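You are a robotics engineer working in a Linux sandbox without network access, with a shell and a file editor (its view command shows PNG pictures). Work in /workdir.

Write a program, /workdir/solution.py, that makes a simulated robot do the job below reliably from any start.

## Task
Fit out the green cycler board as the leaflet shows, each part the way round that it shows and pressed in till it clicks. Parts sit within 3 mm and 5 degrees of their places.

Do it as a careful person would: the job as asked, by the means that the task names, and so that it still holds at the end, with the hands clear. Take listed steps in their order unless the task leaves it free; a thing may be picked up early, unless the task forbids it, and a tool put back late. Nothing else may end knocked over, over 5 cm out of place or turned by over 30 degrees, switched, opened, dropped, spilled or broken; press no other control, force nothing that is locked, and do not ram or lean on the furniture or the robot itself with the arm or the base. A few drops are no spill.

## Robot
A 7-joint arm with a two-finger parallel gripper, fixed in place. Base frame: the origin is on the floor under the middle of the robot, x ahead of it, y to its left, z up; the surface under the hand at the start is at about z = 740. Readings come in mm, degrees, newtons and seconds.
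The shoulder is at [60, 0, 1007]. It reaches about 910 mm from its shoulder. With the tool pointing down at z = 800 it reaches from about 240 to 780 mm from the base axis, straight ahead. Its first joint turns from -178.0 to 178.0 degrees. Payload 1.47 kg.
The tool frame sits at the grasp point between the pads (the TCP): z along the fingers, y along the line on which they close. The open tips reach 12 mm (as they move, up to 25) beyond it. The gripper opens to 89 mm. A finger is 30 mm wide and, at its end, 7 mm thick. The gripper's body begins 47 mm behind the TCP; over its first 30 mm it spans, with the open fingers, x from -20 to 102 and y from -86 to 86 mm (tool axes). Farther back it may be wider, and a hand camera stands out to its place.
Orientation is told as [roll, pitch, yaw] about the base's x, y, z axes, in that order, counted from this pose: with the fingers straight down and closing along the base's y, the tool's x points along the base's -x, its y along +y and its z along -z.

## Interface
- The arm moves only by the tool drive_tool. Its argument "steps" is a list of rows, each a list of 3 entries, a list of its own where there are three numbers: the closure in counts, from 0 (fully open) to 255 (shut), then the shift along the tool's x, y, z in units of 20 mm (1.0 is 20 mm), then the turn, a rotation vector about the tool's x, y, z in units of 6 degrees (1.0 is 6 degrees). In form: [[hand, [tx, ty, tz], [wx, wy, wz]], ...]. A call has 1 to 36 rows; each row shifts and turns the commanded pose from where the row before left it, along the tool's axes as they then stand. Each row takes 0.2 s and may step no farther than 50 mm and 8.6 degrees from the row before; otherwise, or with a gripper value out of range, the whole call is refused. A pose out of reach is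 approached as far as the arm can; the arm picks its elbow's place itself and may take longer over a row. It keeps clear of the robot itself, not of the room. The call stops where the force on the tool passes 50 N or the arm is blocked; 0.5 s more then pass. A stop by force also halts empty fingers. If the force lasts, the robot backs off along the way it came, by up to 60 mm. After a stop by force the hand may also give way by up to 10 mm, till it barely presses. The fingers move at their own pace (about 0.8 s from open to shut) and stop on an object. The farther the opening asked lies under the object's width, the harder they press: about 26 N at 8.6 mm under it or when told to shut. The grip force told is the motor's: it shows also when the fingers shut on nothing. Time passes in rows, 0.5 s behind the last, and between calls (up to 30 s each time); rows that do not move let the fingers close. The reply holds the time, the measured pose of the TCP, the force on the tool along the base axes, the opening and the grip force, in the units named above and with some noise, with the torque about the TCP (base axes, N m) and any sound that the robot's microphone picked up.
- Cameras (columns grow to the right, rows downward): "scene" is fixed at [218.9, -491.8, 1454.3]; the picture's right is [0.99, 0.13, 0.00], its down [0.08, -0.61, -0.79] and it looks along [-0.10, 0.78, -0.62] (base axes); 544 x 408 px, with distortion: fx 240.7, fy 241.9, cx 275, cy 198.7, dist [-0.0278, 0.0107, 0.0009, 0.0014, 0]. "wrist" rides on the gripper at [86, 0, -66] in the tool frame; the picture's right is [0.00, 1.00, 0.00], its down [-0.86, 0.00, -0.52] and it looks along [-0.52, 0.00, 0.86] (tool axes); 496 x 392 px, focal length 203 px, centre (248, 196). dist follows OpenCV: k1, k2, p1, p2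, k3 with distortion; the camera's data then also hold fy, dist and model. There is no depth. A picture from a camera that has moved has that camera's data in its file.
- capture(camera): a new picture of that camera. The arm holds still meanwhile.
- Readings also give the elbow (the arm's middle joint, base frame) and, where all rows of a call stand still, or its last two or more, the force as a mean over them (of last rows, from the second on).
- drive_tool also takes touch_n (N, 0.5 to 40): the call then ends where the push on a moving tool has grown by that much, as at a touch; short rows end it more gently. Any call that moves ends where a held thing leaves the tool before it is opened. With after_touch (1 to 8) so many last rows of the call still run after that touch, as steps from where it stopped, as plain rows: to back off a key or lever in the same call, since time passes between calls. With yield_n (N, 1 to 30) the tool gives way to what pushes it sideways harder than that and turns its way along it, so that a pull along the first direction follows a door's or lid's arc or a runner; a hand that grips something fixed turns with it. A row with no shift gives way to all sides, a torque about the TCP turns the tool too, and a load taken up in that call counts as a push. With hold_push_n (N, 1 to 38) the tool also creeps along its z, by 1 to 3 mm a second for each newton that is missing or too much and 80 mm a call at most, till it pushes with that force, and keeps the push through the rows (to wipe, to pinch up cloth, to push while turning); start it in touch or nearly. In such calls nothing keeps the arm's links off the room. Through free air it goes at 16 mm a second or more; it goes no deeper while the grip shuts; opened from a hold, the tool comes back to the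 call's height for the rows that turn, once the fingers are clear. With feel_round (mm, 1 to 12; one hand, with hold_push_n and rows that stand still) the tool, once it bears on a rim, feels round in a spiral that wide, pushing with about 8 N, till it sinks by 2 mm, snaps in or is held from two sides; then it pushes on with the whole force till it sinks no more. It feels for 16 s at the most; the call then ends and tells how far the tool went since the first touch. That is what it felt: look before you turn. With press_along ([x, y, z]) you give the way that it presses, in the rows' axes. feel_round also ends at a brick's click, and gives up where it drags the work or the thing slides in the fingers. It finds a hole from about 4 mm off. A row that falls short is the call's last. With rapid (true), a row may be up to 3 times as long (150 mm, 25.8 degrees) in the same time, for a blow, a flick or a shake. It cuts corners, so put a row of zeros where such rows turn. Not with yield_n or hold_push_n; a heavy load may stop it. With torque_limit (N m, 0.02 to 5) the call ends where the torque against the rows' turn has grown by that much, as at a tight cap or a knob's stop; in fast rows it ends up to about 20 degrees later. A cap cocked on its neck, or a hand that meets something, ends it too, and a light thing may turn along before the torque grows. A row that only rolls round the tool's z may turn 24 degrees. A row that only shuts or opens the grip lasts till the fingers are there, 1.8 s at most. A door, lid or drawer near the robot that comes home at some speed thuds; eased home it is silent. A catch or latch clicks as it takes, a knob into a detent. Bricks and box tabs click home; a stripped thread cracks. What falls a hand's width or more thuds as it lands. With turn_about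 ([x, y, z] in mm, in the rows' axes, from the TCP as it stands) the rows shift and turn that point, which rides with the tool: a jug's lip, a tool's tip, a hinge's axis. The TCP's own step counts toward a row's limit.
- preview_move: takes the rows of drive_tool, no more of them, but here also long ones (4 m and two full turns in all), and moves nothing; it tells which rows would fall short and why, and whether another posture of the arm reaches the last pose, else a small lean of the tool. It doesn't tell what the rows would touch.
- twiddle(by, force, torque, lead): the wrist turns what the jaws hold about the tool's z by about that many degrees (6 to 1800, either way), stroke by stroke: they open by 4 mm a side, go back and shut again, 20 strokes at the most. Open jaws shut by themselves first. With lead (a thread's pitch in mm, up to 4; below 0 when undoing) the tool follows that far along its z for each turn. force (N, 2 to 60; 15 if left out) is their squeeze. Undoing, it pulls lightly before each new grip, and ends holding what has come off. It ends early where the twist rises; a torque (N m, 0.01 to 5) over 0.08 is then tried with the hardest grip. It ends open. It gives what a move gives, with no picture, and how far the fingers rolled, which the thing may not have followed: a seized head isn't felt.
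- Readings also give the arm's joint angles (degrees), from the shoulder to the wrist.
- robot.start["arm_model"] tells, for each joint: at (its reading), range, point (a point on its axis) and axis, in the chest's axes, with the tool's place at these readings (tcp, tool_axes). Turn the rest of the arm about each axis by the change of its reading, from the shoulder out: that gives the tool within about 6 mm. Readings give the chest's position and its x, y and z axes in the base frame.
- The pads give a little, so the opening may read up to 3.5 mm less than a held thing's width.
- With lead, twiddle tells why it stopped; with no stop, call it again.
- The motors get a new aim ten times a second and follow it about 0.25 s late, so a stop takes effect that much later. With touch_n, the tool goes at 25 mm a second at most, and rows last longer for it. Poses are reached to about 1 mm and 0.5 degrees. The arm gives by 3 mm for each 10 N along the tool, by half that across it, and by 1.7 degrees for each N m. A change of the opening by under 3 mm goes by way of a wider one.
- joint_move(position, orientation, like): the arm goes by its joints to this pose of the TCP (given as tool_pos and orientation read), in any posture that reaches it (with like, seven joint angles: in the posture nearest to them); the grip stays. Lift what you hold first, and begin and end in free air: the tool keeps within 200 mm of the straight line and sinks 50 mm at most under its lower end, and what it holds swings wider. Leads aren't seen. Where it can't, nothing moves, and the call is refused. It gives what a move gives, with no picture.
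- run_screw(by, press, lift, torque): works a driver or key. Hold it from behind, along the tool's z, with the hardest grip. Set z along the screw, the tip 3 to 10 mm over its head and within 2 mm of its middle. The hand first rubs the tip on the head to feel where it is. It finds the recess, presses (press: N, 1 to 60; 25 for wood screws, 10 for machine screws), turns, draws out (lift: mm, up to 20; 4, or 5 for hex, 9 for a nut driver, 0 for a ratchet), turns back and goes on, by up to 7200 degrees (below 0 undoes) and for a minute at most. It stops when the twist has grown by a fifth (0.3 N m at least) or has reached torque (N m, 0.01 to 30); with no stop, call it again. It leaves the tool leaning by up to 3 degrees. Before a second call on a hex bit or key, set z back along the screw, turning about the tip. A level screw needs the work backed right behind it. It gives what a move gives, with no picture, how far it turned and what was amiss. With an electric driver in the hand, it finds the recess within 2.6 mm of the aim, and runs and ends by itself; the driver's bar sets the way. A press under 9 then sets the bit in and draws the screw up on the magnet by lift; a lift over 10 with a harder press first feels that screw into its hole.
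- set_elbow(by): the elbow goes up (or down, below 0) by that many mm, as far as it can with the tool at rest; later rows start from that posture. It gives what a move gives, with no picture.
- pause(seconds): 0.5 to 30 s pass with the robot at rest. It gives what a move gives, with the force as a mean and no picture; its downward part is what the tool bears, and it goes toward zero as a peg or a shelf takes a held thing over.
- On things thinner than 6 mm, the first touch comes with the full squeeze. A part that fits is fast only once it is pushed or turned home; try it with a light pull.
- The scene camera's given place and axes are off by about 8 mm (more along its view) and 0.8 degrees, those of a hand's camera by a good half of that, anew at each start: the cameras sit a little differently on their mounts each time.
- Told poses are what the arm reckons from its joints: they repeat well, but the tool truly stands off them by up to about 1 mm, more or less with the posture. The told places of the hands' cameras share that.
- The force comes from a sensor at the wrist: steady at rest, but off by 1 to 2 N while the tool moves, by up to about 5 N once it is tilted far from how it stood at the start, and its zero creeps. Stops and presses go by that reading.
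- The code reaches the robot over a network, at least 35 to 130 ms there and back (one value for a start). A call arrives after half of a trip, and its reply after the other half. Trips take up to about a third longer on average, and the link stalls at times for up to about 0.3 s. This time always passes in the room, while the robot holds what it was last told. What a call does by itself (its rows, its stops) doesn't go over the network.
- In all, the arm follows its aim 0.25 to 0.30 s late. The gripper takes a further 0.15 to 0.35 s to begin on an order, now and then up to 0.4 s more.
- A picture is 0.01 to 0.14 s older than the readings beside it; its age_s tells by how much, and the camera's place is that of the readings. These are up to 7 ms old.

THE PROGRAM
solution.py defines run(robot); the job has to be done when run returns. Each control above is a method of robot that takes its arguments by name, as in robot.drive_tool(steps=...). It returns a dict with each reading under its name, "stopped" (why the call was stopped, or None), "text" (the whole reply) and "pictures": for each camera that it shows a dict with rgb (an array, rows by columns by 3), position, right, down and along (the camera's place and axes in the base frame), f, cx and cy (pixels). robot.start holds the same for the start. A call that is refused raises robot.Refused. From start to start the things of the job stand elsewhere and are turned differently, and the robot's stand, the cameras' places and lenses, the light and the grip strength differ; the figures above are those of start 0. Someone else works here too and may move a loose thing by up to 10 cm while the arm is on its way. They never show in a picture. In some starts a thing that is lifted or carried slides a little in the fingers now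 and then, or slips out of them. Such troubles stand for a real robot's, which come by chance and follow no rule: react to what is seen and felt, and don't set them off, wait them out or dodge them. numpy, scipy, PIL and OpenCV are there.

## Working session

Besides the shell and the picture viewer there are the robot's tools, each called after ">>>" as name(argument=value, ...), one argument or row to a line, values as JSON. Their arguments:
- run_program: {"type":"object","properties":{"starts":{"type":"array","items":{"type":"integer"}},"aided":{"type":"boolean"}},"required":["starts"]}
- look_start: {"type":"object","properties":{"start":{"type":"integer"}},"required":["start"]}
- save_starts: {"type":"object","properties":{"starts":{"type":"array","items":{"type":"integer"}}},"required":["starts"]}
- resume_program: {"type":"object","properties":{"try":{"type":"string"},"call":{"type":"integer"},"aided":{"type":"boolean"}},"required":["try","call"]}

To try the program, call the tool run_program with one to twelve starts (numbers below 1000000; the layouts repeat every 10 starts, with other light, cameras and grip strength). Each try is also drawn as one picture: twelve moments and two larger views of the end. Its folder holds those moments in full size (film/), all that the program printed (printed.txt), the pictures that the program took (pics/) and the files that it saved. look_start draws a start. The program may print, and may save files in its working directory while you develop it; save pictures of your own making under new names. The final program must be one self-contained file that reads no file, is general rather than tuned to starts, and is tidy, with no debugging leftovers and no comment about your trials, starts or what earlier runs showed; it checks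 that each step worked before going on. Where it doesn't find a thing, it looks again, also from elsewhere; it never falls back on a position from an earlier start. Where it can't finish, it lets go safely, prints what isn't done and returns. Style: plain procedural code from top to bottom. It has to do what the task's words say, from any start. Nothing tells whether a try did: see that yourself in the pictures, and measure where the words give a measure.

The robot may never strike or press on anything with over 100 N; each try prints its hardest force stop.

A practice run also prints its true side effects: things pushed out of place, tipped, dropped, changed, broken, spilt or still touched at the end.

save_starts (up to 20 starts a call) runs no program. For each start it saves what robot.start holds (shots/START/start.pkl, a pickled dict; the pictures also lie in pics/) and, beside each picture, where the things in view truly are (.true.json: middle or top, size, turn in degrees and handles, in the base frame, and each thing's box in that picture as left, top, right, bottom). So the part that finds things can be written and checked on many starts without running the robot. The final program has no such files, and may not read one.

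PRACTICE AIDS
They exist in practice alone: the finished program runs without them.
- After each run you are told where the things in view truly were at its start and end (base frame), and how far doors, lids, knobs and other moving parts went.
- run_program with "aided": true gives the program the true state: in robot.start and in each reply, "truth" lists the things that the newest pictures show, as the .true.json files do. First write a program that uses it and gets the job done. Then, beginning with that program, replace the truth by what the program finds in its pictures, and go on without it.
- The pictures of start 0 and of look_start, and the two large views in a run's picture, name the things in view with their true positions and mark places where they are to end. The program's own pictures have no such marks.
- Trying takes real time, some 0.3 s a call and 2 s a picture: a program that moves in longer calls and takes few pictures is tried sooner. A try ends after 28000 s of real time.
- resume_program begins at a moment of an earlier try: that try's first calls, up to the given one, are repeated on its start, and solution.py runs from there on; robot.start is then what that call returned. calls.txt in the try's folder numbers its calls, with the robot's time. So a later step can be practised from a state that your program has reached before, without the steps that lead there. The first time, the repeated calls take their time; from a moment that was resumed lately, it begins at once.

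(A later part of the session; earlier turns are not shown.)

```bash
cd /workdir && cat src/i_look.py
```

```text
# ---------------------------------------------------------------- looking

SURVEY = ((130, -140, 160), (280, -140, 30), (380, -90, 180), (380, 70, 60), (290, 190, 90), (280, 170, 200), (200, 0, -60), (-30, -140, 0),
          (-200, -140, 120), (-200, 20, 0), (-290, 190, 70), (-310, 190, -60), (-410, 90, 180), (-400, -60, 60), (-360, -140, 200))
SLIDE = 4.0


def on_board(x, y, z=0.0):
    return apply(S.board, (x, y, z))


def slanted(bearing, degrees):
    """A direction that is this far off straight down, toward a bearing in the board's frame."""
    return (S.board @ turn("z", bearing) @ turn("y", -degrees))[:3, :3] @ -UP


def viewpoints(target, way, distance, room, floor):
    """Poses of the hand, with their postures, from which the camera looks at a target along about this way; best first."""
    bearing = np.degrees(np.arctan2(target[1], target[0]))
    tools, costs = [], []
    for lean in (0, 15, 30, 45):
        for roll in range(0, 360, 15):
            R = (turn("z", bearing) @ turn("y", -lean) @ turn("z", roll))[:3, :3] @ FINGERS_DOWN
            for slant in (8, 20, 32):
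                sight = R @ (-np.sin(np.radians(slant)), 0, np.cos(np.radians(slant)))
                tool = pose(R, target - distance * sight - R @ CAMERA_IN_TOOL)
                tools.append(shift(0, 0, max(0, S.board[2, 3] + floor - tool[2, 3])) @ tool)
                sight = unit(target - apply(tools[-1], CAMERA_IN_TOOL))
                costs.append(np.degrees(np.arccos(min(sight @ way, 1))) / 10 + lean / 30 + abs(slant - 26) / 30 + (tools[-1] - tool)[2, 3] / 30)
    tools = np.array(tools)
    costs = costs + 3 * crowding(room, shift(0, 0, -12) @ tools, OPENINGS[-1], 10)
    order = np.argsort(costs)
    for chunk in np.array_split(order[np.isfinite(costs[order])], 8):
        if len(chunk):
            joints, good = postures(tools[chunk])
            yield from zip(tools[chunk][good], joints[good])


def look_at(target, way, distance, floor):
    """A view of a place, taken with the tool at least this high over the bench; None if the arm finds no way to take one."""
    room = room_for(placed(S.loose))
    aim_opening(OPENINGS[-1])
    for tool, joints in itertools.islice(viewpoints(target, way, distance, room, floor), 6):
        if travel(tool, joints):
            return photograph()
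    return None


def looks_at(target, ways, distance, floor):
    return [stage(view) for view in (look_at(target, slanted(*way), distance, floor) for way in ways) if view is not None]


def survey(turned):
    """Views of the whole bench round the board."""
    return [view for x, y, bearing in SURVEY for view in looks_at(on_board(x, y, 10), [(bearing + turned, 20)], 215, 130)]


def furnish(board, holders):
    S.board, S.holders = board, holders
    S.fixtures = [(BOARD, board)] + [(shape, board @ place) for shape, place in BACKDROP] + [(HOLDER, T) for T in holders]
    lay_ground()


def find_board(start):
    """Finds the board, and the hand camera's true place by looking at the board from several sides. Gives those views."""
    scene = start["pictures"]["scene"]
    views = [view_of(start["pictures"]["wrist"]),
             SimpleNamespace(rgb=scene["rgb"], f=scene["f"], centre=np.array([scene["cx"], scene["cy"]]) - 0.5, cam=camera_pose(scene),
                             lens=scene.get("dist"), depth=np.full(scene["rgb"].shape[:2], 1e6, np.float32))]
    for _ in range(3):
        furnish(search_board(views, BENCH_HEIGHT, S.tool[:2, 3], 460, 5)[0], [])
        fresh = [look_at(on_board(0, -5, 22), slanted(*way), 190, 90) for way in ((90, 5), (0, 38), (180, 38), (-90, 30), (70, 35))]
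        fits = [(view, *board_in_view(view, S.board)) for view in fresh if view is not None]
        good = [(view, board) for view, board, share in fits if share > 0.35]
        if len(good) >= 3:
            board, S.mount = calibrate(*zip(*good), BENCH_HEIGHT)
            furnish(board, [])
            return [stage(view) for view, _ in good]
        views += [view for view, _, _ in fits]
    return None


def rest_of(part):
    return [other for other in S.loose + S.fitted if other is not part]


def close_views(views, part):
    return views_round(views, part.shape, middle_of(part), part.shape.body.half.max() + 20, placed(rest_of(part)))


def lose(part):
    """Strikes a part off the lists, to be looked for round where it last was."""
    S.loose, S.fitted = ([other for other in parts if other is not part] for parts in (S.loose, S.fitted))
    S.traces.append(middle_of(part))
    note("lost", part.shape.name, spot(part.pose))  #DEV


def borne_out(part, view):
    """How well a view bears out that a part is where it was; 0 if it shows too little of that place."""
    borne, shown = colour_fit(close_views([view], part), part.shape, part.pose[None], False)
    return borne[0] / shown[0] if shown[0] > 1.2 * np.prod(part.shape.body.half) ** (2 / 3) else 0


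def gone(part, view):
    """Whether a view clearly shows something else where a part was."""
    return borne_out(part, view) < -0.35


def review(view):
    """Strikes off the loose parts that should be in plain sight in a view and are not."""
    for part in list(S.loose):
        pixel, depth = project(view, apply(inv(view.cam), middle_of(part)))
        if in_picture(view, pixel, depth, 60) and depth < 240 and gone(part, view):
            lose(part)


def look_again(wanted):
    """Looks for missing parts: round where they last were, then, if the wanted kind is not found there, all over the bench."""
    traces, S.traces = S.traces, []
    for trace in traces:
        if missing():
            x, y = np.clip(apply(inv(S.board), trace)[:2], *np.transpose(BENCH) + [[30], [-30]])
            views = looks_at(on_board(x, y, 10), [(20, 22), (160, 22), (-90, 15)], 230, 130)
            for view in views:
                review(view)
            take_stock(views, np.clip([(x - 160, x + 160), (y - 160, y + 160)], *np.transpose(BENCH)[:, :, None]), 0.72)
    for turned in (90, 0):
        if not any(part.shape is wanted for part in S.loose):
            views = survey(turned) + looks_at(on_board(0, 0, 22), [(turned, 20), (turned + 180, 20)], 200, 110)
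            for view in views:
                review(view)
            take_stock(views, BENCH, 0.55)
    S.traces = []


def refit(part, views):
    """Works a part's pose out anew from these views, whichever way up."""
    vars(part).update(vars(locate(views, part.shape, middle_of(part), placed(rest_of(part)), [part.pose])), views=views)
    note("refit", part.shape.name, len(views), spot(part.pose), "c%.2f e%.2f lead %.2f" % (part.colour, part.edges, part.lead))  #DEV


def examine(part):
    """Looks at a part from nearby, from more sides as long as its pose is in doubt. Whether it is the part that it was taken for."""
    first, views = np.degrees(np.arctan2(*(inv(S.board) @ part.pose)[1::-1, 2])) if abs(part.pose[2, 2]) < 0.8 else 20, []
    before = middle_of(part)
    for n, bearing in enumerate((180, 0, 90, 270)):
        if (part.sure > 0.78 and part.lead > 0.1 and n != 1) or (n == 3 and part.sure < 0.6):
            break
        views += looks_at(middle_of(part), [(first + bearing, 40)], 145, 70)
        if views and gone(part, views[-1]):
            lose(part)
            return False
        refit(part, views + best_views(part.views, middle_of(part), 5 - len(views)) if n == 0 else best_views(views + part.views[n:], middle_of(part), 5))
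    if part.sure < 0.6:
        S.mistakes += [(part.shape, before), (part.shape, middle_of(part))]
        lose(part)
    return part.sure >= 0.6


def stiffness(mm, degrees):
    """Weights that hold a fit to a pose by about this much, along and about each axis of a part."""
    return np.diag(np.r_[np.ones(3) / np.square(mm), np.ones(3) / np.radians(degrees) ** 2])


def track(part, view):
    """Fits a part's pose to one more view, close to where it was. Whether that view bears it out."""
    views = close_views([view], part)
    if not views or gone(part, view):
        return False
    fit = judge(views, part.shape, refine(views, part.shape, part.pose[None], [4, 3, 2, 2, 2], (part.pose, stiffness(0.6, 1.2))))
    note("track", np.r_[(fit.pose - part.pose)[:3, 3], angle_between(fit.pose, part.pose)].round(1), "c%.2f e%.2f" % (fit.colour, fit.edges))  #DEV
    keep_fit(view, fit)  #DEV
    if fit.sure < 0.62:
        return False
    part.pose, part.views = fit.pose, [view] + part.views[:4]
    return True


def fit_in_hand(part, view, grip):
    """Sees how a held part sits between the pads, and gives the tool's pose in the part's frame. As one view tells little along its line of
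    sight, it gives two, the likelier first: as taken, and slid a little toward the fingertips. For a part that has slid far it gives a rough one."""
    shape, due, axes = part.shape, view.tool @ inv(grip), np.kron(np.eye(2), grip[:3, :3])
    part.pose = due
    views, (x, y, z), middle = close_views([view], part), view.tool[:3, :3].T, shift(middle_of(part))

    def fit_near(T, starts, mm, degrees):
        return judge(views, shape, refine(views, shape, np.array(starts), [3, 3, 2, 2, 2], (T, axes @ stiffness(mm, degrees) @ axes.T)))

    out = shift(SLIDE * z) @ due
    held = fit_near(due, [due], (0.25, 0.7, 0.25), (0.3, 1, 0.3))
    slid = fit_near(out, [shift(a * x) @ out for a in (-4, -1, 2, 5)], (2, 0.7, 0.2), (0.3, 1.2, 0.3))
    Ts = np.array([shift(a * x + b * z) @ middle @ turn(y, c) @ inv(middle) @ due for a in (-6, 0, 6) for b in (0, 5, 10) for c in (-30, -15, 0, 15, 30)])
    Ts = climb(views, shape, best_of(views, shape, Ts, 10, True), [2, 1.5, 1], np.array([np.r_[x, 0, 0, 0], np.r_[z, 0, 0, 0], np.r_[0, 0, 0, y]]))
    far = fit_near(out, Ts, (10, 0.7, 10), (0.3, 30, 0.3))
    aside = np.linalg.norm(np.cross(middle_of(slid) - middle[:3, 3], unit(middle[:3, 3] - view.cam[:3, 3])))
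    fit = slid if aside > 1.4 and slid.edges + slid.colour / 3 > held.edges + held.colour / 3 + 0.05 else held
    fit = far if far.colour > max(held.colour, slid.colour) + 0.7 else fit
    note("in hand", *["%s c%.2f e%.2f" % (((middle_of(f) - middle[:3, 3]) @ view.tool[:3, :3]).round(1), f.colour, f.edges) for f in (held, slid, far)], "%.1f" % aside, "%.0f" % angle_between(fit.pose, due), "far" if fit is far else "slid" if fit is slid else "")  #DEV
    keep_fit(view, fit)  #DEV
    keep_due(view, due)  #DEV
    part.pose, S.load = fit.pose, inv(view.tool) @ fit.pose
    return [inv(one.pose) @ view.tool for one in ([far] if fit is far else [slid, held] if fit is slid else [held, slid])]


def board_here(view):
    """The board's pose as this view has it."""
    near = cut(view, None, None, placed(S.loose + S.fitted))
    return refine([near], BOARD, S.board[None], [3, 2, 2], (S.board, stiffness((1, 1, 0.2), (0.02, 0.02, 0.05))))[0]
```

```bash
cd /workdir && cat src/h_room.py; cat src/d_board.py
```

```text
# ---------------------------------------------------------------- room for the hand

MAP_LOW, MAP_SIZE = np.array([-680, -360]), (760, 1240)
FINGER_MARGINS, BODY_MARGINS = (0.5, 1.5, 3, 5), (3, 5, 8, 12)


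def height_map(things, heights):
    """A map of heights over the bench, by the square mm, with these things added."""
    heights = heights.copy()
    for shape, T in things:
        M = inv(S.board) @ T
        for piece in shape.solids:
            corners = apply(M, corners_of(piece.mid, piece.half))[:, :2] - MAP_LOW
            low, high = (np.clip(edge, 0, MAP_SIZE[::-1]).astype(int) for edge in (corners.min(0), corners.max(0) + 2))
            x, y = np.meshgrid(np.arange(low[0], high[0]) + MAP_LOW[0], np.arange(low[1], high[1]) + MAP_LOW[1])
            sky = apply(inv(M), np.stack([x, y, np.full(x.shape, 500)], -1))
            patch = heights[low[1]:high[1], low[0]:high[0]]
            np.maximum(patch, 500 - cast(sky, np.broadcast_to(np.float32(-M[2, :3]), sky.shape), piece), out=patch)
    return heights


def widened(heights, margins):
    return np.stack([cv2.dilate(heights, np.ones((2 * int(margin) + 1,) * 2, np.uint8)) for margin in margins], -1)


def lay_ground():
    """Maps the things that stay where they are. A part can lie under the leaflet, but the hand keeps over it."""
    under = height_map([thing for thing in S.fixtures if thing[0] is not LEAFLET] + placed(S.fitted), np.zeros(MAP_SIZE, np.float32))
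    S.heights = height_map([thing for thing in S.fixtures if thing[0] is LEAFLET], under)
    S.ground_high, S.ground_low = cv2.dilate(S.heights, np.ones((5, 5), np.uint8)), cv2.erode(under, np.ones((5, 5), np.uint8))
    busy = np.maximum(S.heights, S.clutter.clip(0, 100))
    S.air_for_hand, S.air_for_arm = widened(np.maximum(busy, 54), [15])[..., 0] + 10, widened(np.maximum(busy, 25 * on_bench()), [50])[..., 0] + 60


def room_for(things):
    """The heights that the fingers and the rest of the hand must stay over, for each of their margins."""
    heights = height_map(things, S.heights)
    return SimpleNamespace(heights=heights, fingers=widened(heights, FINGER_MARGINS) + 0.8, body=widened(heights, BODY_MARGINS) + np.float32(BODY_MARGINS),
                           clutter=S.clutter)


def shell(x, y, z, step):
    """Points on the faces of the block that spans these three ranges."""
    axes = [np.linspace(low, high, int(np.ceil(abs(high - low) / step)) + 1) for low, high in (x, y, z)]
    points = np.stack(np.meshgrid(*axes), -1).reshape(-1, 3)
    return points[((points == points.min(0)) | (points == points.max(0))).any(1)]


def finger_points(opening, step):
    y, z = opening / 2, fingertip(opening)
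    one = np.vstack([shell((-15, 15), (y, y + 6.3), (z, z - 15), step), shell((-15, 15), (y, y + 6.3), (z - 20, z - 40), 2 * step),
                     shell((-8.5, 8.5), (y + 7, y + 14), (z - 11.5, z - 42), 2 * step)])
    return np.vstack([one, one * (1, -1, 1)])


def body_points(opening):
    links = np.array([(x, *(np.multiply(a, 1 - t) + np.multiply(b, t))) for wide, outline in finger_outlines(opening)[2:] for x in (-wide, 0, wide)
                      for a, b in zip(outline[:3], outline[1:4]) for t in (0, 0.25, 0.5, 0.75)])
    return np.vstack([links, links * (1, -1, 1), PALM])


PALM = np.vstack([shell((-22, 22), (-50, 50), (-47, -48), 14), shell((-28, 28), (-50, 50), (-85, -86), 14), shell((-35, 35), (-50, 50), (-120, -150), 25),
                  shell((-56, -28), (-16, 16), (-83, -125), 16), shell((68, 106), (-13, 13), (-62, -110), 14), shell((35, 68), (-13, 13), (-105, -130), 26),
                  [(45 * np.cos(a), 45 * np.sin(a), z) for a in np.arange(12) * np.pi / 6 for z in range(-190, -300, -25)]])


def depths_in(levels, tools, points):
    """For each pose of the tool, how deep these points of it reach into a map of heights, or into each of a stack of maps."""
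    places = apply(np.float32(inv(S.board) @ tools), points)
    cells = (places[..., :2] - MAP_LOW + 0.5).astype(int)
    heights = levels[cells[..., 1].clip(0, MAP_SIZE[0] - 1), cells[..., 0].clip(0, MAP_SIZE[1] - 1)]
    return (heights - places[..., 2].reshape(places.shape[:2] + (1,) * (levels.ndim - 2))).max(1, initial=-1e6)


def crowding(room, tools, opening, step=3.0):
    """For each pose of the hand: 0 with room to spare, more the nearer it comes to things, infinite where it would touch them."""
    fingers, body = finger_points(opening, step), body_points(opening)
    near = np.hstack([depths_in(room.fingers, tools, fingers), depths_in(room.body, tools, body)]) > 0
    unsure = depths_in(room.clutter, tools, fingers).clip(0) / 12 + (depths_in(room.clutter, tools, body) + 5).clip(0) / 4
    return np.where(near[:, 0] | near[:, 4], np.inf, near @ (0, 1.2, 0.5, 0.2, 0, 0.6, 0.3, 0.15) + unsure)


def arm_depths(joints):
    """For each posture, how far the wrist and the forearm are too low over what lies under them."""
    points = forward(joints)[1]
    return np.max([depths_in(S.air_for_arm, np.array([shift(place) for place in points[:, 5] + t * (points[:, 3] - points[:, 5])]), np.zeros((1, 3)))
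                   for t in (0, 0.25, 0.5)], 0)


def hand_and_load():
    """Points that outline the hand and what it holds, in the tool's frame."""
    load = [apply(S.load, S.held.shape.corners)] if S.held else []
    return np.vstack([finger_points(S.opening, 99), finger_points(np.interp(S.closure, COUNTS[::-1], OPENINGS[::-1]), 99), body_points(OPENINGS[-1]), *load])


def aloft(tool):
    """A pose straight above this one, in which the hand and what it holds are clear of the parts on the bench and on the board."""
    return shift(0, 0, max(0, S.board[2, 3] + 76 - apply(tool, hand_and_load())[:, 2].min())) @ tool


def upright(tool, share):
    """A pose with this share of its lean taken out."""
    return shift(tool[:3, 3]) @ turn(np.cross(tool[:3, 2], -UP) + 1e-9, share * tilt_of(tool)) @ pose(tool[:3, :3])


def porches(tool, joints):
    """Ways from a pose to where the arm can swing: straight up, then perhaps forward, away from the leaflet, and upright.
    Each with its length, its poses, and the posture at its end."""
    ways, outline = [], hand_and_load()
    clutter, back = widened(S.clutter.clip(0, 100), [10])[..., 0] + 10, apply(inv(S.board), tool[:3, 3])[1]
    for forth in np.unique((back - np.array([300, 90, 20, -50, -120])).clip(0)):
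        line = np.array([shift(-t * S.board[:3, 1]) @ aloft(tool) for t in np.linspace(0, forth, 12)])
        least = depths_in(clutter, line, outline).max().clip(0)
        for higher, share in itertools.product((0, 30, 80), (0, 0.5, 1) if tilt_of(tool) > 15 else (0,)):
            over, front = shift(0, 0, least + higher) @ line[[0, -1]]
            ways.append((forth + 1.5 * higher + 200 * share, [over, front, upright(front, share)]))
    ends, good = solve_joints(np.array([poses[-1] for _, poses in ways]), np.tile(joints, (len(ways), 1)), 20)
    return [SimpleNamespace(length=length, poses=poses, joints=end) for (length, poses), end, fine in zip(ways, ends, good) if fine]


def pass_through(poses):
    """Takes the tool through these poses, leaving out those that it is at already. Whether it came to the last."""
    steps = [pose_after for before, pose_after in zip([S.tool, *poses], poses) if not alike(before, pose_after, 1.5)]
    if steps:
        move(*steps)
    return alike(S.tool, poses[-1], 3)


def can_swing(start, end):
    """Whether the arm stays well clear of everything as it goes by its joints from one posture to another."""
    joints = np.linspace(start, end, 8 + int(np.abs(end - start).max() / 0.06))
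    return depths_in(S.air_for_hand, forward(joints)[0], hand_and_load()).max() < 0 and arm_depths(joints).max() < 0


def alike(one, other, within):
    return np.linalg.norm((one - other)[:3, 3]) < within and angle_between(one, other) < within


def swing_across(goal, joints):
    """Goes by the joints to a pose, in shorter stages where a long one is refused, and by rows where a short one is. Whether it got there."""
    left, refusals = 1 + int(np.abs(joints - S.joints).max() / 2.1), 0
    while left:
        posture = S.joints + (joints - S.joints) / left
        tool = goal if left == 1 else forward(posture[None])[0][0]
        try:
            stopped = swing(tool, posture)["stopped"]
        except S.robot.Refused:
            note("refused", left, np.degrees(S.joints).round(), np.degrees(posture).round())  #DEV
            refusals += 1
            if refusals < 5 and np.abs(posture - S.joints).max() > 0.3:
                left *= 2
                continue
            stopped = move(tool, stride=5, touch_n=12)["stopped"] or not can_swing(S.joints, joints)
        if stopped:
            return False
        left -= 1
    return True


def route(outs, ins):
    """The shortest way out and way in between which the arm can swing, if need be by way of a high, plain posture."""
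    pairs = sorted(itertools.product(outs, ins), key=lambda pair: pair[0].length + pair[1].length)
    for out, into in pairs:
        if out.length + into.length < 330 and can_swing(out.joints, into.joints):
            return out, [], into
    if pairs:
        ends = np.array([end.joints for end in pairs[0]])
        high = np.r_[bearing_of(forward(ends)[0]).mean(), np.radians((-15, 0, 115, 0, 80)), ends[:, 6].mean()]
        out, into = (next((end for end in sorted(some, key=lambda end: end.length) if can_swing(end.joints, high)), None) for some in (outs, ins))
        if out and into:
            return out, [high], into
    return None, [], None


def unfold():
    """Takes the tool up, to the front and upright, out of a posture from which the arm cannot swing."""
    over, (x, y, _) = aloft(S.tool), apply(inv(S.board), S.tool[:3, 3])
    front = shift(S.board[:3, 1] * min(-40 - y, 0) + 30 * UP) @ over
    note("unfold", np.degrees(S.joints).round())  #DEV
    pass_through([over, front, pose(upright(over, 1)[:3, :3], apply(S.board, (np.clip(x, -250, 250), -40, 240)))])


def can_follow(goal):
    return "every row is in reach" in S.robot.preview_move(steps=rows_through([goal], 10))["text"]


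def sidestep():
    """Where the arm cannot take the tool straight up, leads it up slantwise. Whether it did."""
    outward = np.r_[unit(S.tool[:2, 3] - S.arm.points[0, :2]), 0]
    for degrees in () if can_follow(shift(30 * UP) @ S.tool) else (0, 180, 90, -90):
        goal = shift(apply(turn("z", degrees), 40 * outward) + 20 * UP) @ S.tool
        if can_follow(goal):
            note("sidestep", degrees)  #DEV
            return not move(goal, stride=5, touch_n=6)["stopped"]
    return False


def travel(goal, joints=None):
    """Takes the tool up, across and down to a pose. Whether it got there."""
    if np.linalg.norm((S.tool - goal)[:2, 3]) < 12 and angle_between(S.tool, goal) < 12:
        return pass_through([goal])
    ins, S.stopped = porches(goal, postures(goal[None])[0][0] if joints is None else joints), ""
    for _ in range(6 if ins else 0):
        start, outs = S.tool, porches(S.tool, S.joints)
        for out in outs:
            out.joints = S.joints if alike(out.poses[-1], S.tool, 2) else out.joints
        out, high, into = route(outs, ins)
        if out is None and S.tool[2, 3] < S.board[2, 3] + 220:
            unfold()
        elif out and pass_through(out.poses) and can_swing(S.joints, [*high, into.joints][0]):
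            arrived = all(swing_across(forward(posture[None])[0][0], posture) for posture in high) and swing_across(into.poses[-1], into.joints)
            if out.length + into.length > 200 or high or np.abs(S.joints - into.joints).max() > 0.3: note("way", round(out.length), round(into.length), "high" * len(high), np.degrees(S.joints - into.joints).round())  #DEV
            return arrived and pass_through([*into.poses[::-1], goal])
        if S.stopped or (alike(S.tool, start, 3) and not sidestep()):
            break
    note("no way", spot(S.tool), spot(goal))  #DEV
    return False


# ---------------------------------------------------------------- the board

COLUMNS = (-125, -75, -25, 25)
HEIGHT_TRUST = 5


def board_pieces():
    pieces = [box(0, 0, 309.6, 159.6, 14.4, 16, "board"), box(0, 0, 329.5, 174, 0, 5.5, "steel")]
    for x in COLUMNS:
        pieces += [box(x, 45, 30.6, 30.6, 16, 27.2, "black"), box(x, -8, 35.6, 14.8, 16, 28.2, "black"), box(x, -55, 26.2, 18.4, 16, 25.2, "white"),
                   box(x, -55, 18.5, 8, 25.2, 25.2, "black"), box(x, 54, 7.5, 2, 27.2, 27.2, "black")]
        pieces += [box(x + 8 * s, 42, 2, 7.5, 27.2, 27.2, "black") for s in (1, -1)]
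        pieces += [box(x + 8.5 * s, -8, 8.8, 2.7, 28.2, 28.2, "black") for s in (1, -1)]
    pieces += [box(105, 47, 57.6, 35.7, 16, 24.2, "black"), box(105, -6, 50.3, 20.3, 16, 24.3, "white"), box(105, -6, 33, 3.2, 24.3, 24.3, "black")]
    for x in (80, 130):
        pieces += [box(x, -53, 16.3, 16.3, 16, 23.1, "steel"), disc(x, -53, 5.4, 23.1, 34, "steel")]
    return pieces


BOARD = model(board_pieces(), 3)
ROUGH_BOARD = model([b for b in board_pieces() if not is_mark(b) and b.kind == "box"], 7)


def from_above(view, points, image):
    """What a picture shows at these places in the room, and whether it shows them at all."""
    local = apply(inv(view.cam), points)
    if view.lens is not None:
        r2 = ((local[..., :2] / np.maximum(local[..., 2:], 1e-3)) ** 2).sum(-1, keepdims=True).clip(0, 4)
        local[..., :2] *= 1 + view.lens[0] * r2 + view.lens[1] * r2 ** 2
    pixel, depth = project(view, local)
    return lookup(image, pixel), in_picture(view, pixel, depth) & (nearest(view.depth, pixel) > depth - 3)


def search_board(views, height, middle, span, cell):
    """The board's rough pose from its pattern of green, black and white, and the share of that pattern that was seen."""
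    grid = np.arange(-span, span + 1, cell, dtype=float)
    points = np.dstack([*np.meshgrid(grid + middle[0], grid + middle[1]), np.full((len(grid),) * 2, height + 22.0)])
    total, count = np.zeros(points.shape[:2] + (2,), np.float32), np.zeros(points.shape[:2], np.float32)
    for view in views:
        rgb = np.log(view.rgb.astype(np.float32) + 8)
        green = np.clip((rgb[..., 1] - np.maximum(rgb[..., 0], rgb[..., 2]) - 0.16) / 0.1, -1, 1)
        light = np.clip((rgb.mean(2) - np.median(rgb.mean(2)) + 0.3) / 0.4, -1, 1) * (1 - green) / 2
        found, seen = from_above(view, points, np.dstack([green, light]))
        total += found * seen[..., None]
        count += seen
    total /= np.maximum(count, 1)[..., None]
    local = np.arange(-int(205 / cell), int(205 / cell) + 1) * float(cell)
    x, y = np.meshgrid(local, local)
    best = (-1, None)
    for yaw in np.arange(0, 360, 3.0):
        u, v = apply(turn("z", -yaw), np.dstack([x, y, 0 * x])).transpose(2, 0, 1)[:2]
        pattern = np.zeros(x.shape + (2,), np.float32)
        pattern[(abs(u) < 182) & (abs(v) < 105), 0] = -1
        for b in ROUGH_BOARD.pieces[:1] + ROUGH_BOARD.pieces[2:]:
            inside = (abs(u - b.mid[0]) < b.half[0]) & (abs(v - b.mid[1]) < b.half[1])
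            pattern[inside] = {"board": (1, 0), "black": (-1.5, -1.5)}.get(b.paint, (-1.5, 2))
        score = sum(cv2.filter2D(total[..., k], -1, pattern[..., k], borderType=cv2.BORDER_CONSTANT) for k in (0, 1)) / np.abs(pattern).sum()
        if score.max() > best[0]:
            row, column = np.unravel_index(score.argmax(), score.shape)
            best = (float(score.max()), shift(points[row, column] - 22 * UP) @ turn("z", yaw))
    return best[1], best[0]


def board_in_view(view, rough):
    """The board's pose by one picture alone, and the share of its edges that the picture bears out."""
    view.slopes, (rough, _) = slopes_of(view.rgb), search_board([view], rough[2, 3], rough[:2, 3], 240, 3)
    toward = unit(view.cam[:3, 3] - rough[:3, 3])
    Ts = np.array([shift(toward * d) @ rough @ shift(x, y) for d in (-14, -7, 0, 7, 14) for x, y in ((0, 0), (4, 0), (-4, 0), (0, 4), (0, -4))])
    Ts = refine([view], ROUGH_BOARD, Ts, [9, 9, 7, 5, 4, 3])
    found, count = edge_support([view], ROUGH_BOARD, Ts)
    Ts = refine([view], BOARD, Ts[[np.argmax(found)]], [3, 2, 2])
    found, count = edge_support([view], BOARD, Ts)
    return Ts[0], found[0] / max(count[0], 200)


def calibrate(views, boards, height):
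    """The board's level pose, and the correction to the hand camera's told place, that agree with the board's pose in each view."""
    corners = np.array([(x, y, 22) for x in (-140, 140) for y in (-65, 65)], float)
    seen = [apply(inv(view.cam) @ T, corners) for view, T in zip(views, boards)]

    def unpack(x):
        return shift(x[:3]) @ turn("z", x[3]), nudged(np.eye(4), x[4:])

    def misfit(x):
        board, mount = unpack(x)
        gaps = [(apply(view.told @ mount, points) - apply(board, corners)).ravel() for view, points in zip(views, seen)]
        return np.concatenate(gaps + [x[4:7] / 20, x[7:] * 3, [(x[2] - height) / 5]])

    first = np.r_[boards[0][:3, 3], np.degrees(np.arctan2(boards[0][1, 0], boards[0][0, 0])), np.zeros(6)]
    board, mount = unpack(least_squares(misfit, first, loss="soft_l1", x_scale=[1] * 7 + [0.005] * 3).x)
    free = [0, 1, 2, 5, 6, 7, 8, 9, 10, 11]
    for reach in (4, 3, 3, 2, 2, 2):
        H, g = np.eye(12) * 0.02, np.zeros(12)
        H[2, 2], g[2] = HEIGHT_TRUST, HEIGHT_TRUST * (height - board[2, 3])
        for view in views:
            view.cam = view.told @ mount
            t = edge_terms(view, BOARD, board[None], edges_seen(view, BOARD, board[None]), reach)
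            J = np.hstack([t.slope, t.camera_slope])
            weighted = J * (t.weight ** 2 / (1 + (t.distance / (0.4 * reach)) ** 2) ** 2)[:, None]
            H += weighted.T @ J
            g += weighted.T @ t.distance
        step = np.zeros(12)
        step[free] = np.linalg.solve(H[np.ix_(free, free)], g[free])
        board, mount = nudged(board, step[:6]), nudged(mount, step[6:])
    return board, mount
```

```bash
cd /workdir && cat dev/replan.py dev/t145.py dev/dbg_tail.py; ls; ls -d */078* 2>/dev/null
```

```text
# replan.py RUN view shape-name [view shape-name ...]: plan_move offline
import sys; sys.path.insert(0,'/workdir/dev')
from pv import *
def scene(run,n):
    o=load(run); st=pickle.load(open('/workdir/shots/%d/start.pkl'%(int(run.split('start')[1])%10),'rb')); c=o['views'][n]
    mk=lambda L:[SimpleNamespace(shape=kind(a),pose=T,tries=0) for a,T in L]
    vars(S).update(arm=read_arm(st), loose=mk(c['loose']), fitted=mk(c['fitted']), clutter=o['clutter'], failures=[], mount=o['mount'], tint=np.zeros(3), held=None, rests=o['rests'], mistakes=[])
    S.grips=getattr(S,'grips',{}); furnish(o['board'],o['holders']); return o
def tell(p):
    seat=S.board@shift(next(at for k,at in STEPS if k is p.shape and not is_taken(at)))
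    t=time.process_time(); plan=plan_move(p,seat,[q for q in S.loose if q is not p])
    if plan is None: print(p.shape.name,spot(p.pose),'NO PLAN %.1fs'%(time.process_time()-t)); return
    J=postures(plan.pick[None])[0]
    print(p.shape.name,spot(p.pose),'%.1f'%plan.cost,'seat' if plan.seated else 'rest','tilt',tilt_of(plan.pick).round(),tilt_of(plan.place).round(),np.round(plan.openings),np.degrees(J[0]).round(),spot(plan.place),'%.1fs'%(time.process_time()-t))
    return plan
if __name__=='__main__':
    for n,name in zip(sys.argv[2::2],sys.argv[3::2]):
        scene(sys.argv[1],int(n))
        for p in S.loose:
            if name in p.shape.name: tell(p)
import sys; sys.path.insert(0,'/workdir/dev')
from fromraw import *
run='074_start145'
rebuild(run); print([(p.shape.name,spot(p.pose)) for p in S.loose if p.shape is HEAT_SINK], [spot(h) for h in S.holders])
fitted(13); S.loose=[p for p in S.loose if p.shape is not HEAT_SINK]
N=ids(run)
sets={'trace':[794,798,801],'s90':[n for n in N if 804<=n<=871],'s0':[n for n in N if 875<=n<=947]}
for k,ns in sets.items():
    V=[stage(rawview(run,n)) for n in ns]
    known=placed(S.loose+S.fitted)
    pl=next(spots(V,[HEAT_SINK],BENCH,known))
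    print(k,len(V),[(round(float(s),3),apply(inv(S.board),p).round()) for s,p in pl[:4]])
    mid=on_board(219,141,29); near=best_views(V,mid,5); print(' near',[v.n for v in near])
    f=locate(near,HEAT_SINK,mid,known); print(' ',spot(f.pose),apply(inv(S.board),middle_of(f)).round(),'c%.2f e%.2f sure %.2f'%(f.colour,f.edges,f.sure),unsupported(HEAT_SINK,f.pose[None]))
    before=len(S.loose); take_stock(V,BENCH,0.55); print('  stock',[(spot(p.pose),round(p.sure,2)) for p in S.loose[before:]]); S.loose=S.loose[:before]
ims=[]
for n in (794,798,801,818,822,896):
    v=stage(rawview(run,n)); im=v.rgb.copy(); im[v.expected==BLANK]=im[v.expected==BLANK]*0.6+(100,0,0); ims.append(im)
cv2.imwrite('/tmp/a.png',np.vstack([np.hstack(ims[:3]),np.hstack(ims[3:])])[:,:,::-1])
V=[stage(rawview(run,n)) for n in sets['s90']]; take_stock(V,BENCH,0.55)
for p in S.loose:
    p.tries=0
    if p.shape is HEAT_SINK:
        print(spot(p.pose),p.sure,p.lead); tell(p)
        pl=plan_pinch(p,[q for q in S.loose if q is not p]); print('pinch',None if pl is None else (pl.cost,pl.width,tilt_of(pl.pick)))
dump(run)


# ---- dev only
import pickle, time
np.set_printoptions(precision=1, suppress=True, linewidth=200)
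KEPT, FITS, T0, LOG = [], [], time.process_time(), []
def note(*a):
    line = "%4.0f #%d " % (getattr(S, "now", 0), len(KEPT) - 1) + " ".join(str(x) for x in a)
    if hasattr(S, "robot"):
        with open("log.txt", "a") as f: print(line, file=f)
    elif getattr(S, "verbose", 0): print(line)
def show6(A, B): return offset(A, B) * [1, 1, 1, 57.3, 57.3, 57.3]
def spot(T, ref=None):
    if ref is not None: return show6(ref, T)
    M = inv(S.board) @ T
    return "%s t%.0f y%.0f" % (M[:3, 3].round(), np.degrees(np.arccos(np.clip(M[2, 2], -1, 1))), np.degrees(np.arctan2(M[1, 0], M[0, 0])))
def keep(view):
    view.n = len(KEPT)
    KEPT.append(dict(rgb=view.rgb, f=view.f, centre=view.centre, told=view.told, tool=view.tool, opening=view.opening,
                     loose=[(p.shape.name, p.pose) for p in S.loose], fitted=[(p.shape.name, p.pose) for p in S.fitted]))
def keep_fit(view, fit): FITS.append((view.n, fit.shape.name, fit.pose))
def keep_due(view, due):
    if view.n < len(KEPT): KEPT[view.n]["due"] = due
def finish():
    pickle.dump(dict(views=KEPT, fits=FITS, board=S.board, mount=S.mount, holders=S.holders, clutter=S.clutter, rests=getattr(S, "rests", [])), open("out.pkl", "wb"))
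    note("end; cpu %.0f" % (time.process_time() - T0), "fitted", len(S.fitted))
def photograph():
    drive(still(1)); r = S.robot.capture(camera="wrist"); v = view_of(r["pictures"]["wrist"]); KEPT[-1]["truth"] = r.get("truth"); return v
_take, _run = take_reading, run
class Abort(BaseException): pass
HITS = []
def take_reading(reply):
    S.now = reply.get("t", 0)
    _take(reply)
    if "passed its limit" in str(reply["stopped"]) or "blocked" in str(reply["stopped"]): HITS.append(1)
    S.calls = getattr(S, "calls", 0) + 1
    if S.calls > 3200 or len(HITS) >= MAX_HITS or S.now > MAX_TIME or len(KEPT) > MAX_PICS:
        try: view_of(S.robot.capture(camera="wrist")["pictures"]["wrist"])
        except Exception: pass
        raise Abort("hits %d t %.0f pics %d" % (len(HITS), S.now, len(KEPT)))
    return reply
MAX_HITS, MAX_TIME, MAX_PICS = 10, 4200, 340
def run(robot):
    try: _run(robot)
    except Abort as e:
        note("ABORT", e); print("ABORT", e); finish()
    except Exception:
        import traceback; note(traceback.format_exc()); finish(); raise
__pycache__
dev
pics
runs
shots
solution.py
src
start0
runs/078_start0
runs/078_start2
runs/078_start4
runs/078_start7
runs/078_start8
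```

```bash
cd /workdir && cat dev/exp_drop.py dev/exp_resume.py dev/lg.sh dev/odd.sh dev/pv.py; cat src/d_parts.py src/f_colours.py
```

```text
MAX_HITS, MAX_TIME, MAX_PICS = 12, 5000, 420
_swing, DROPPED = swing, []
def swing(goal, joints):
    if not hasattr(S, "dice"): S.dice = np.random.default_rng(int(abs(S.joints.sum()) * 1e6) + int(S.robot.start["pictures"]["wrist"]["rgb"].sum()))
    far = np.abs(joints - S.joints).max()
    if S.held and S.opening > 3 and len(DROPPED) < 12 and DROPPED.count(S.held.shape.name) < 1 + (S.held.shape is TERMINAL) and S.dice.random() < 0.3 * min(far, 1.3):
        posture = S.joints + S.dice.uniform(0.15, 1) * (joints - S.joints)
        try: _swing(forward(posture[None])[0][0], posture)
        except S.robot.Refused: return _swing(goal, joints)
        DROPPED.append(S.held.shape.name)
        note("DROP", S.held.shape.name, spot(S.tool @ S.load))
        set_opening(min(S.opening + 14, 88)); drive(still(3)); set_opening(0)
        S.stopped = "forced drop"
        return dict(stopped=S.stopped)
    return _swing(goal, joints)

_run0, _fit_out = run, fit_out
_print = print
def print(*a, file=None):
    if file: _print(*a, file=file)
def run(robot):
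    st = robot.start
    n = open("/tmp/resume_start").read().split()[0]
    st.update({k: v for k, v in pickle.load(open(f"/workdir/shots/{n}/start.pkl", "rb")).items() if k in ("arm_model", "chest axes", "chest position")})
    st["pictures"] = {c: robot.capture(camera=c)["pictures"][c] for c in ("scene", "wrist")}
    _run0(robot)
def fit_out():
    for part in list(S.loose):
        for shape, at in STEPS:
            if shape is part.shape and same_pose(shape, part.pose, S.board @ shift(at), 5, 10):
                S.loose = [p for p in S.loose if p is not part]; S.fitted.append(part); part.pose = S.board @ shift(at)
    want = [int(x) for x in open("/tmp/resume_start").read().split()[1:]]
    if want[0] > 13 and not is_fitted(CONVERTER):
        S.fitted.append(SimpleNamespace(shape=CONVERTER, pose=S.board @ shift(STEPS[12][1])))
    S.latched = len(S.fitted); lay_ground()
    note("fitted", [p.shape.name for p in S.fitted], "loose", [p.shape.name for p in S.loose])
    for k in want:
        shape, at = STEPS[k]
        note("==== step", shape.name); ok = fit_part(shape, S.board @ shift(at)); note("result", ok)
_plan_move = plan_move
def plan_move(*a, **k):
    S.forced = getattr(S, "forced", 0) + 1
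    return None if S.forced <= int(open("/tmp/resume_force").read()) else _plan_move(*a, **k)
#!/bin/bash
# compact log: lg.sh RUN START [from-regex]
cat /workdir/runs/$1_start$2/log.txt | grep -v "changed by as much\|sank and bears.* snap\| down \[\| board \[" | sed 's/\[ */[/g; s/  */ /g; s/\. / /g; s/\.\]/]/g; s/-0 /0 /g' | cut -c1-190
#!/bin/bash
# the unusual lines of a run's logs
for d in /workdir/runs/$1_start${2:-*}; do s=${d##*start}; echo "## $s"; /workdir/dev/lg.sh $1 $s | grep -v " track \| refit \|in hand.*[0-9] *$\| touch \| felt \|standing\|====\| plan \|pushed\|shut\|None snap\|set down\| way \|refused\|lifted\|sank and\| stock 17" | cut -c1-130 | awk '/hang/{h++; if(h%5)next} {print}' | head -${3:-30}; done
# usage: pv.py RUNDIR ncols scale n1 n2 ... ; n or n:z (zoom on fitted part)
import sys,glob; sys.path.insert(0,'/workdir/dev')
from off import *
def load(run):
    d=sorted(glob.glob(f'/workdir/runs/{run}*'),key=len)[0]; return pickle.load(open(d+'/out.pkl','rb'))
def vw(o,n):
    c=o['views'][n]; v=SimpleNamespace(**c); v.lens=None; v.cam=v.told@o['mount']; v.depth=hand_depths(v); return v
def kind(n): return [k for k in KINDS if k.name==n][0]
if __name__=='__main__':
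    o=load(sys.argv[1]); nc=int(sys.argv[2]); sc=float(sys.argv[3]); ims=[]
    W,H=int(496*sc),int(392*sc)
    for a in sys.argv[4:]:
        p=a.split(':'); n=int(p[0]); v=vw(o,n)
        if len(p)==1: im=cv2.resize(gam(v.rgb),(W,H),interpolation=cv2.INTER_AREA if sc<1 else cv2.INTER_CUBIC)
        else:
            fs=[f for f in o['fits'] if f[0]==n]
            if len(p)>3: P=apply(o['board'],[float(x) for x in p[2].split(',')]); half=float(p[3]); items=[]
            else:
                sh=kind(fs[-1][1]); P=apply(fs[-1][2],sh.body.mid); half=float(p[2]) if len(p)>2 else sh.body.half.max()+16; items=[(sh,fs[-1][2])]
            z=zoomv(v,P,half,H,items if p[1]=='z' else ()); im=np.zeros((H,W,3),'u1'); im[:,:H]=z
        cv2.putText(im,a.split(':')[0],(3,14),0,.5,(255,255,0),1); ims.append(im)
    if all(':' in a for a in sys.argv[4:]): ims=[i[:,:H] for i in ims]
    save('a',grid(ims,nc))


# ---------------------------------------------------------------- the parts

def relay(paint):
    return [box(0, 0, 26.7, 26.7, 0, 25.8, paint), box(0, -10.5, 22.4, 3.4, 25.8, 25.8, "white"), box(0, 3.5, 19, 3.5, 25.8, 25.8, "dark print"),
            box(8, -3, 1.2, 6.5, -10, 0, "brass"), box(-8, -3, 1.2, 6.5, -10, 0, "brass"), box(0, 9, 6.5, 1.2, -10, 0, "brass")]


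def fuse(paint):
    return ([box(0, 0, 28.8, 8.8, 0, 20.9, paint)] + [box(0, y, 14, 0, 8, 18, "light print") for y in (-4.4, 4.4)]
            + [box(x, 0, 8, 1.6, -11, 0, "steel") for x in (-8.4, 8.4)])


def terminal_block():
    return ([box(0, 0, 21.7, 16.7, 0, 17.8, "orange"), box(0, 0, 18, 7, -8, 0, "orange")]
            + [box(x, -8.35, 6, 0, 5, 13, "black") for x in (-5, 5)] + [disc(x, 3, 5.6, 17.8, 17.8, "steel") for x in (-5, 5)])


def converter():
    return ([box(0, 0, 57.8, 35.8, 0, 13, "steel"), box(0, -17.9, 52, 0, 1.5, 11, "red"), box(0, -8.7, 27, 5.5, 13, 13, "dark print")]
            + [box(x, 0, 4.3, 4.3, 13, 13, "black") for x in (-20, 20)] + [box(x, y, 2, 2, -7, 0, "brass") for x, y in ((-22, 0), (22, 8), (22, -8))])


def heat_sink():
    return ([box(0, 0, 56, 34, 0, 16, "navy")] + [box(x, 0, 3.6, 3.6, -7, 0, "navy") for x in (-20, 20)]
            + [box(4.95 * (k + 0.5), 0, 1.6, 6, 16, 16, "navy") for k in range(-5, 5)]
            + [box(4.95 * (k + 0.5), 0, 1.6, 32, 16, 16, "light print") for k in range(-5, 5)])


def display():
    return [box(0, 0, 55.8, 25.8, 0, 14, "black"), box(0, 3.1, 48, 15.6, 14, 14, "screen"), box(0, -9.3, 48, 4.5, 14, 14, "white"),
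            box(0, 0, 32, 2.5, -7, 0, "brass")]


def knob(paint):
    return [disc(0, 0, 19.8, 0, 17, paint), disc(0, 0, 6, 0, 0, "black")]


def marks_of(pieces, skin):
    """For each paint that stands out on a face: that paint, its skin samples, and the plain ones next to them."""
    paints, marks = np.array([b.paint if is_mark(b) else "" for b in pieces])[skin[:, 8].astype(int)], []
    for paint, face in sorted(set(zip(paints, skin[:, 7]))):
        mark = (paints == paint) & (skin[:, 7] == face)
        if paint not in ("", pieces[0].paint):
            near = np.linalg.norm(skin[:, None, :3] - skin[mark, :3], axis=2).min(1) < 4
            marks.append((paint, mark, near & (paints == "") & (skin[:, 7] == face)))
    return marks


def part_model(name, pieces, fits):
    """fits: the turns about its axis, in degrees, that leave a part looking the same."""
    body, low = pieces[0], min(b.mid[2] - b.half[2] for b in pieces)
    shape = model(pieces, name=name, fits=fits, body=body, paint=body.paint, pins=-low, height=2 * body.half[2], round=body.kind == "round")
    shape.entry = 11 if shape.round else shape.pins
    shape.skins = [skin_samples(pieces, step) for step in (np.sqrt(np.prod(body.half) ** (2 / 3) / 9), 1.7)]
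    shape.marks = marks_of(pieces, shape.skins[1])
    edges = edge_samples(shape.solids, 6)
    shape.rim = np.float32(edges[edges[:, 12] == 0, :3])
    return shape


BLUE_RELAY, GREY_RELAY = (part_model(f"{name} relay", relay(paint), (0,)) for name, paint in (("blue", "sky"), ("grey", "grey")))
FUSES = [part_model(f"{paint} fuse", fuse(paint), (0, 180)) for paint in ("red", "yellow", "blue", "green")]
TERMINAL = part_model("terminal block", terminal_block(), (0,))
CONVERTER = part_model("converter", converter(), (0,))
HEAT_SINK = part_model("heat sink", heat_sink(), (0, 180))
DISPLAY = part_model("display", display(), (0,))
KNOBS = [part_model(f"{paint} knob", knob(paint), tuple(range(0, 360, 30))) for paint in ("red", "white")]

KINDS = [BLUE_RELAY, TERMINAL, HEAT_SINK, KNOBS[0], *FUSES, DISPLAY, GREY_RELAY, CONVERTER, KNOBS[1]]

# The leaflet's steps in their order: each part with its place on the board.
STEPS = ([(shape, (x, 45, 28)) for shape, x in zip((BLUE_RELAY, GREY_RELAY, GREY_RELAY, BLUE_RELAY), COLUMNS)]
         + [(shape, (x, -8, 28.7)) for shape, x in zip(FUSES, COLUMNS)]
         + [(TERMINAL, (x, -55, 26.4)) for x in COLUMNS]
         + [(CONVERTER, (105, 47, 24.8)), (HEAT_SINK, (105, 47, 37.9)), (DISPLAY, (105, -6, 25))]
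         + [(shape, (x, -53, 24)) for shape, x in zip(KNOBS, (80, 130))])

HOLDER = model([box(0, 0, 160, 240, 0, 17, "foam")], 4)
HOLDER_EDGE = HOLDER.corners.max(0)

LEAFLET = model([box(0, 1.5, 422, 6, 0, 320, None)], 99)

# What stands fixed round the board, in the board's frame: the leaflet, its foot, the wall, the row of instruments and the poster behind them.
BACKDROP = [(LEAFLET, shift(0, 108.5, 1) @ turn("x", -33)),
            (model([box(0, 96, 422, 192, 0, 0.8, "card")], 99), shift(0, 108.5)),
            (model([box(0, 50, 1300, 100, 0, 480, None)], 99), shift(0, 301)),
            (model([box(-130, 50, 260, 100, 0, 110, None)], 99), shift(-421, 66)),
            (model([box(-130, 38, 260, 76, 0, 400, None)], 99), shift(-421, 226))]
BENCH = ((-492, 396), (-190, 298))
BENCH_HEIGHT = 740


# ---------------------------------------------------------------- colours

# Each paint's colour in full light, and how far its hue strays.
PAINTS = {"bench": (92, 112, 124, 1), "foam": (195, 133, 133, 1), "board": (48, 88, 48, 1.5), "floor": (180, 140, 95, 1.5),
          "black": (52, 49, 46, 2), "white": (222, 212, 194, 1), "steel": (170, 164, 152, 2), "brass": (200, 160, 70, 2.5),
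          "sky": (77, 119, 166, 1.2), "grey": (162, 157, 151, 1), "red": (186, 52, 43, 1.5), "yellow": (208, 162, 42, 1.5),
          "blue": (53, 83, 146, 1.5), "green": (74, 150, 74, 1.5), "orange": (200, 108, 42, 1.5), "navy": (40, 50, 92, 2),
          "screen": (140, 147, 112, 1), "card": (200, 184, 160, 1.5)}
PAINT_NUMBER = {paint: n for n, paint in enumerate(PAINTS)}
BLANK = len(PAINTS)
CELLS, CELL_LOW, CELL_SIZE = (25, 110, 100), np.array([2.0, -1.5, -1.7]), np.array([0.15, 0.03, 0.03])


def colour_cells(rgb):
    """Colours as cells in a table of brightness and two hue ratios."""
    light = np.log(rgb + 8.0)
    measures = np.stack([light.mean(-1), light[..., 0] - light[..., 1], light[..., 2] - light[..., 1]], -1)
    return np.ravel_multi_index(tuple(np.moveaxis((measures - CELL_LOW) / CELL_SIZE, -1, 0).astype(int)), CELLS, mode="clip")


def paint_table(red, green, blue, stray):
    """How likely each colour cell is for a paint, in light and shade and with some sheen on it."""
    rng = np.random.default_rng(0)
    light = np.where(rng.random((30000, 1)) < 0.5, rng.normal(0, 0.3, (30000, 1)), rng.uniform(-3.2, 0, (30000, 1)))
    sheen = np.exp(rng.normal(-4.8, 1.4, (30000, 1))) - 0.008
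    own = ((np.array([red, green, blue]) + 8) / 263) ** 2.4
    lit = np.exp(light) * (own + sheen) * (own / own.max()) ** (0.15 * rng.random((30000, 1)) * (-light).clip(0))
    counts = np.bincount(colour_cells((263 * lit.clip(0, 1) ** (1 / 2.4) - 8).clip(0)), minlength=np.prod(CELLS)).reshape(CELLS) / 30000
    return sum(share * ndimage.gaussian_filter(counts, (0.6, wide * stray, wide * stray)) for share, wide in ((0.85, 0.9), (0.15, 2))).ravel()


LIKELY = np.float32([paint_table(*paint) for paint in PAINTS.values()] + [np.zeros(np.prod(CELLS))])
# The heat sink's metal looks different where it mirrors shade, the lamps or the foam.
LIKELY[PAINT_NUMBER["navy"]] += sum(paint_table(*look) for look in ((10, 16, 54, 2.5), (84, 98, 176, 1), (48, 40, 76, 1.2)))
ANY_PAINT, ANY_COLOUR = LIKELY.sum(0), np.float32(2e-5)
LIKELY[PAINT_NUMBER["floor"]] = np.mean([LIKELY[PAINT_NUMBER[paint]] for paint in ("floor", "steel", "black", "bench")], 0)
LIKELY[PAINT_NUMBER["card"]] = np.max([LIKELY[PAINT_NUMBER[paint]] for paint in ("card", "white", "steel", "grey", "black")], 0)


def cast(origin, rays, piece):
    """How far along each ray a piece is met, in the piece's own frame; very far where it is missed."""
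    scale = 1 / np.where(np.abs(rays) < 1e-6, np.float32(1e-6), rays)
    middle, reach = np.float32(piece.mid - origin) * scale, np.float32(piece.half) * np.abs(scale)
    enter, leave = middle - reach, middle + reach
    if piece.kind == "round":
        a, start = (rays[..., :2] ** 2).sum(-1) + 1e-9, (origin - piece.mid)[..., :2]
        closest = -(rays[..., :2] * start).sum(-1) / a
        inside = closest ** 2 + (piece.half[0] ** 2 - (start ** 2).sum(-1)) / a
        enter[..., 0], leave[..., 0] = closest - np.sqrt(inside.clip(0)), np.where(inside > 0, closest + np.sqrt(inside.clip(0)), -1e6)
    enter = np.maximum(np.maximum(enter[..., 0], enter[..., 1]), enter[..., 2])
    leave = np.minimum(np.minimum(leave[..., 0], leave[..., 1]), leave[..., 2])
    return np.where((enter < leave) & (enter > 0), enter, np.float32(1e6))


def window(view, points, border):
    """The rows and columns of a picture that hold these points, which are given in the camera's axes."""
    pixel, depth = project(view, points)
    size = view.rgb.shape[1::-1]
    if depth.min() < 1:
        return (slice(0, None if depth.max() > 10 else 0),) * 2
    low, high = np.clip(pixel.min(0) - border, 0, size).astype(int), np.clip(pixel.max(0) + border + 1, 0, size).astype(int)
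    return slice(low[1], high[1]), slice(low[0], high[0])


def draw(view, things, painted):
    """Enters things in a view's pictures of depth and of the paint that is to be expected."""
    for shape, T in things:
        M = inv(view.cam) @ T
        for piece in shape.solids:
            part = window(view, apply(M, corners_of(piece.mid, piece.half)), 3)
            if view.rays[part].size:
                depth = cast(inv(M)[:3, 3], view.rays[part] @ np.float32(M[:3, :3]), piece)
                known = painted and piece.paint is not None
                depth = depth if known else cv2.erode(depth, np.ones((3, 3), np.uint8))
                front = depth < view.depth[part]
                view.depth[part][front], view.expected[part][front] = depth[front], PAINT_NUMBER[piece.paint] if known else BLANK


@functools.lru_cache(2)
def rays_of(rows, columns, f, cx, cy):
    return np.float32(np.dstack([*np.meshgrid(np.arange(columns) - cx, np.arange(rows) - cy), np.full((rows, columns), f)]) / f)


def stage(view):
    """Works out what a view should show of the bench, the board, the holders and the leaflet, and takes the cast out of its colours."""
    view.cam, view.rays = view.told @ S.mount, rays_of(*view.rgb.shape[:2], view.f, *view.centre)
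    to_board = inv(S.board) @ view.cam
    rays = view.rays @ to_board[:3, :3].T
    hand, bench = hand_depths(view), np.float32(to_board[2, 3] / np.maximum(-rays[..., 2], 1e-3))
    x, y = np.moveaxis(to_board[:2, 3] + rays[..., :2] * bench[..., None], -1, 0)
    within = (x > BENCH[0][0] - 300) & (x < BENCH[0][1]) & (y > BENCH[1][0]) & (y < BENCH[1][1])
    view.depth = np.minimum(hand, bench)
    view.expected = np.where(hand < bench, BLANK, np.where(within, PAINT_NUMBER["bench"], PAINT_NUMBER["floor"])).astype(np.uint8)
    draw(view, S.fixtures, True)
    smooth = cv2.GaussianBlur(view.rgb.astype(np.float32), (0, 0), 0.6)
    light, expected = np.log(smooth[::3, ::3] + 8), view.expected[::3, ::3]
    errors = np.vstack([np.log(np.add(PAINTS[paint][:3], 8)) - light[expected == PAINT_NUMBER[paint]] for paint in ("bench", "foam")])
    for stray in (0.15, 0.08, 0.05):
        fitting = errors[np.ptp(errors - S.tint, axis=1) < stray]
        S.tint = np.median(fitting, 0) if len(fitting) > 300 else S.tint
    colours = (smooth + 8) * np.float32(np.exp(S.tint)) - 8
    view.cells, view.light = np.int32(colour_cells(colours)), np.log(colours + 8).mean(2)
    return view


def cut(view, middle, reach, others):
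    """The piece of a staged view round a place (or all of it), with the other parts blanked out; None if it does not show that place."""
    part = (slice(0, None),) * 2 if middle is None else window(view, apply(inv(view.cam), corners_of(middle, np.full(3, reach))), 8)
    if min(view.rgb[part].shape[:2]) < 12:
        return None
    piece = SimpleNamespace(**vars(view))
    for name in ("rgb", "rays", "depth", "expected", "cells", "light"):
        setattr(piece, name, getattr(view, name)[part].copy())
    piece.centre, piece.slopes = view.centre - (part[1].start, part[0].start), slopes_of(piece.rgb)
    draw(piece, others, False)
    return piece


def evidence(view, paint):
    """For each pixel, from -1 to 1, how much better this paint explains it than what is expected there or any other paint."""
    own = LIKELY[PAINT_NUMBER[paint]][view.cells]
    odds = (own + ANY_COLOUR / 8) / (LIKELY[view.expected, view.cells] + 0.02 * (ANY_PAINT[view.cells] - own) + ANY_COLOUR)
    return np.where(view.expected == BLANK, 0, (np.log(odds) / 2).clip(-1, 1)).astype(np.float32)
```

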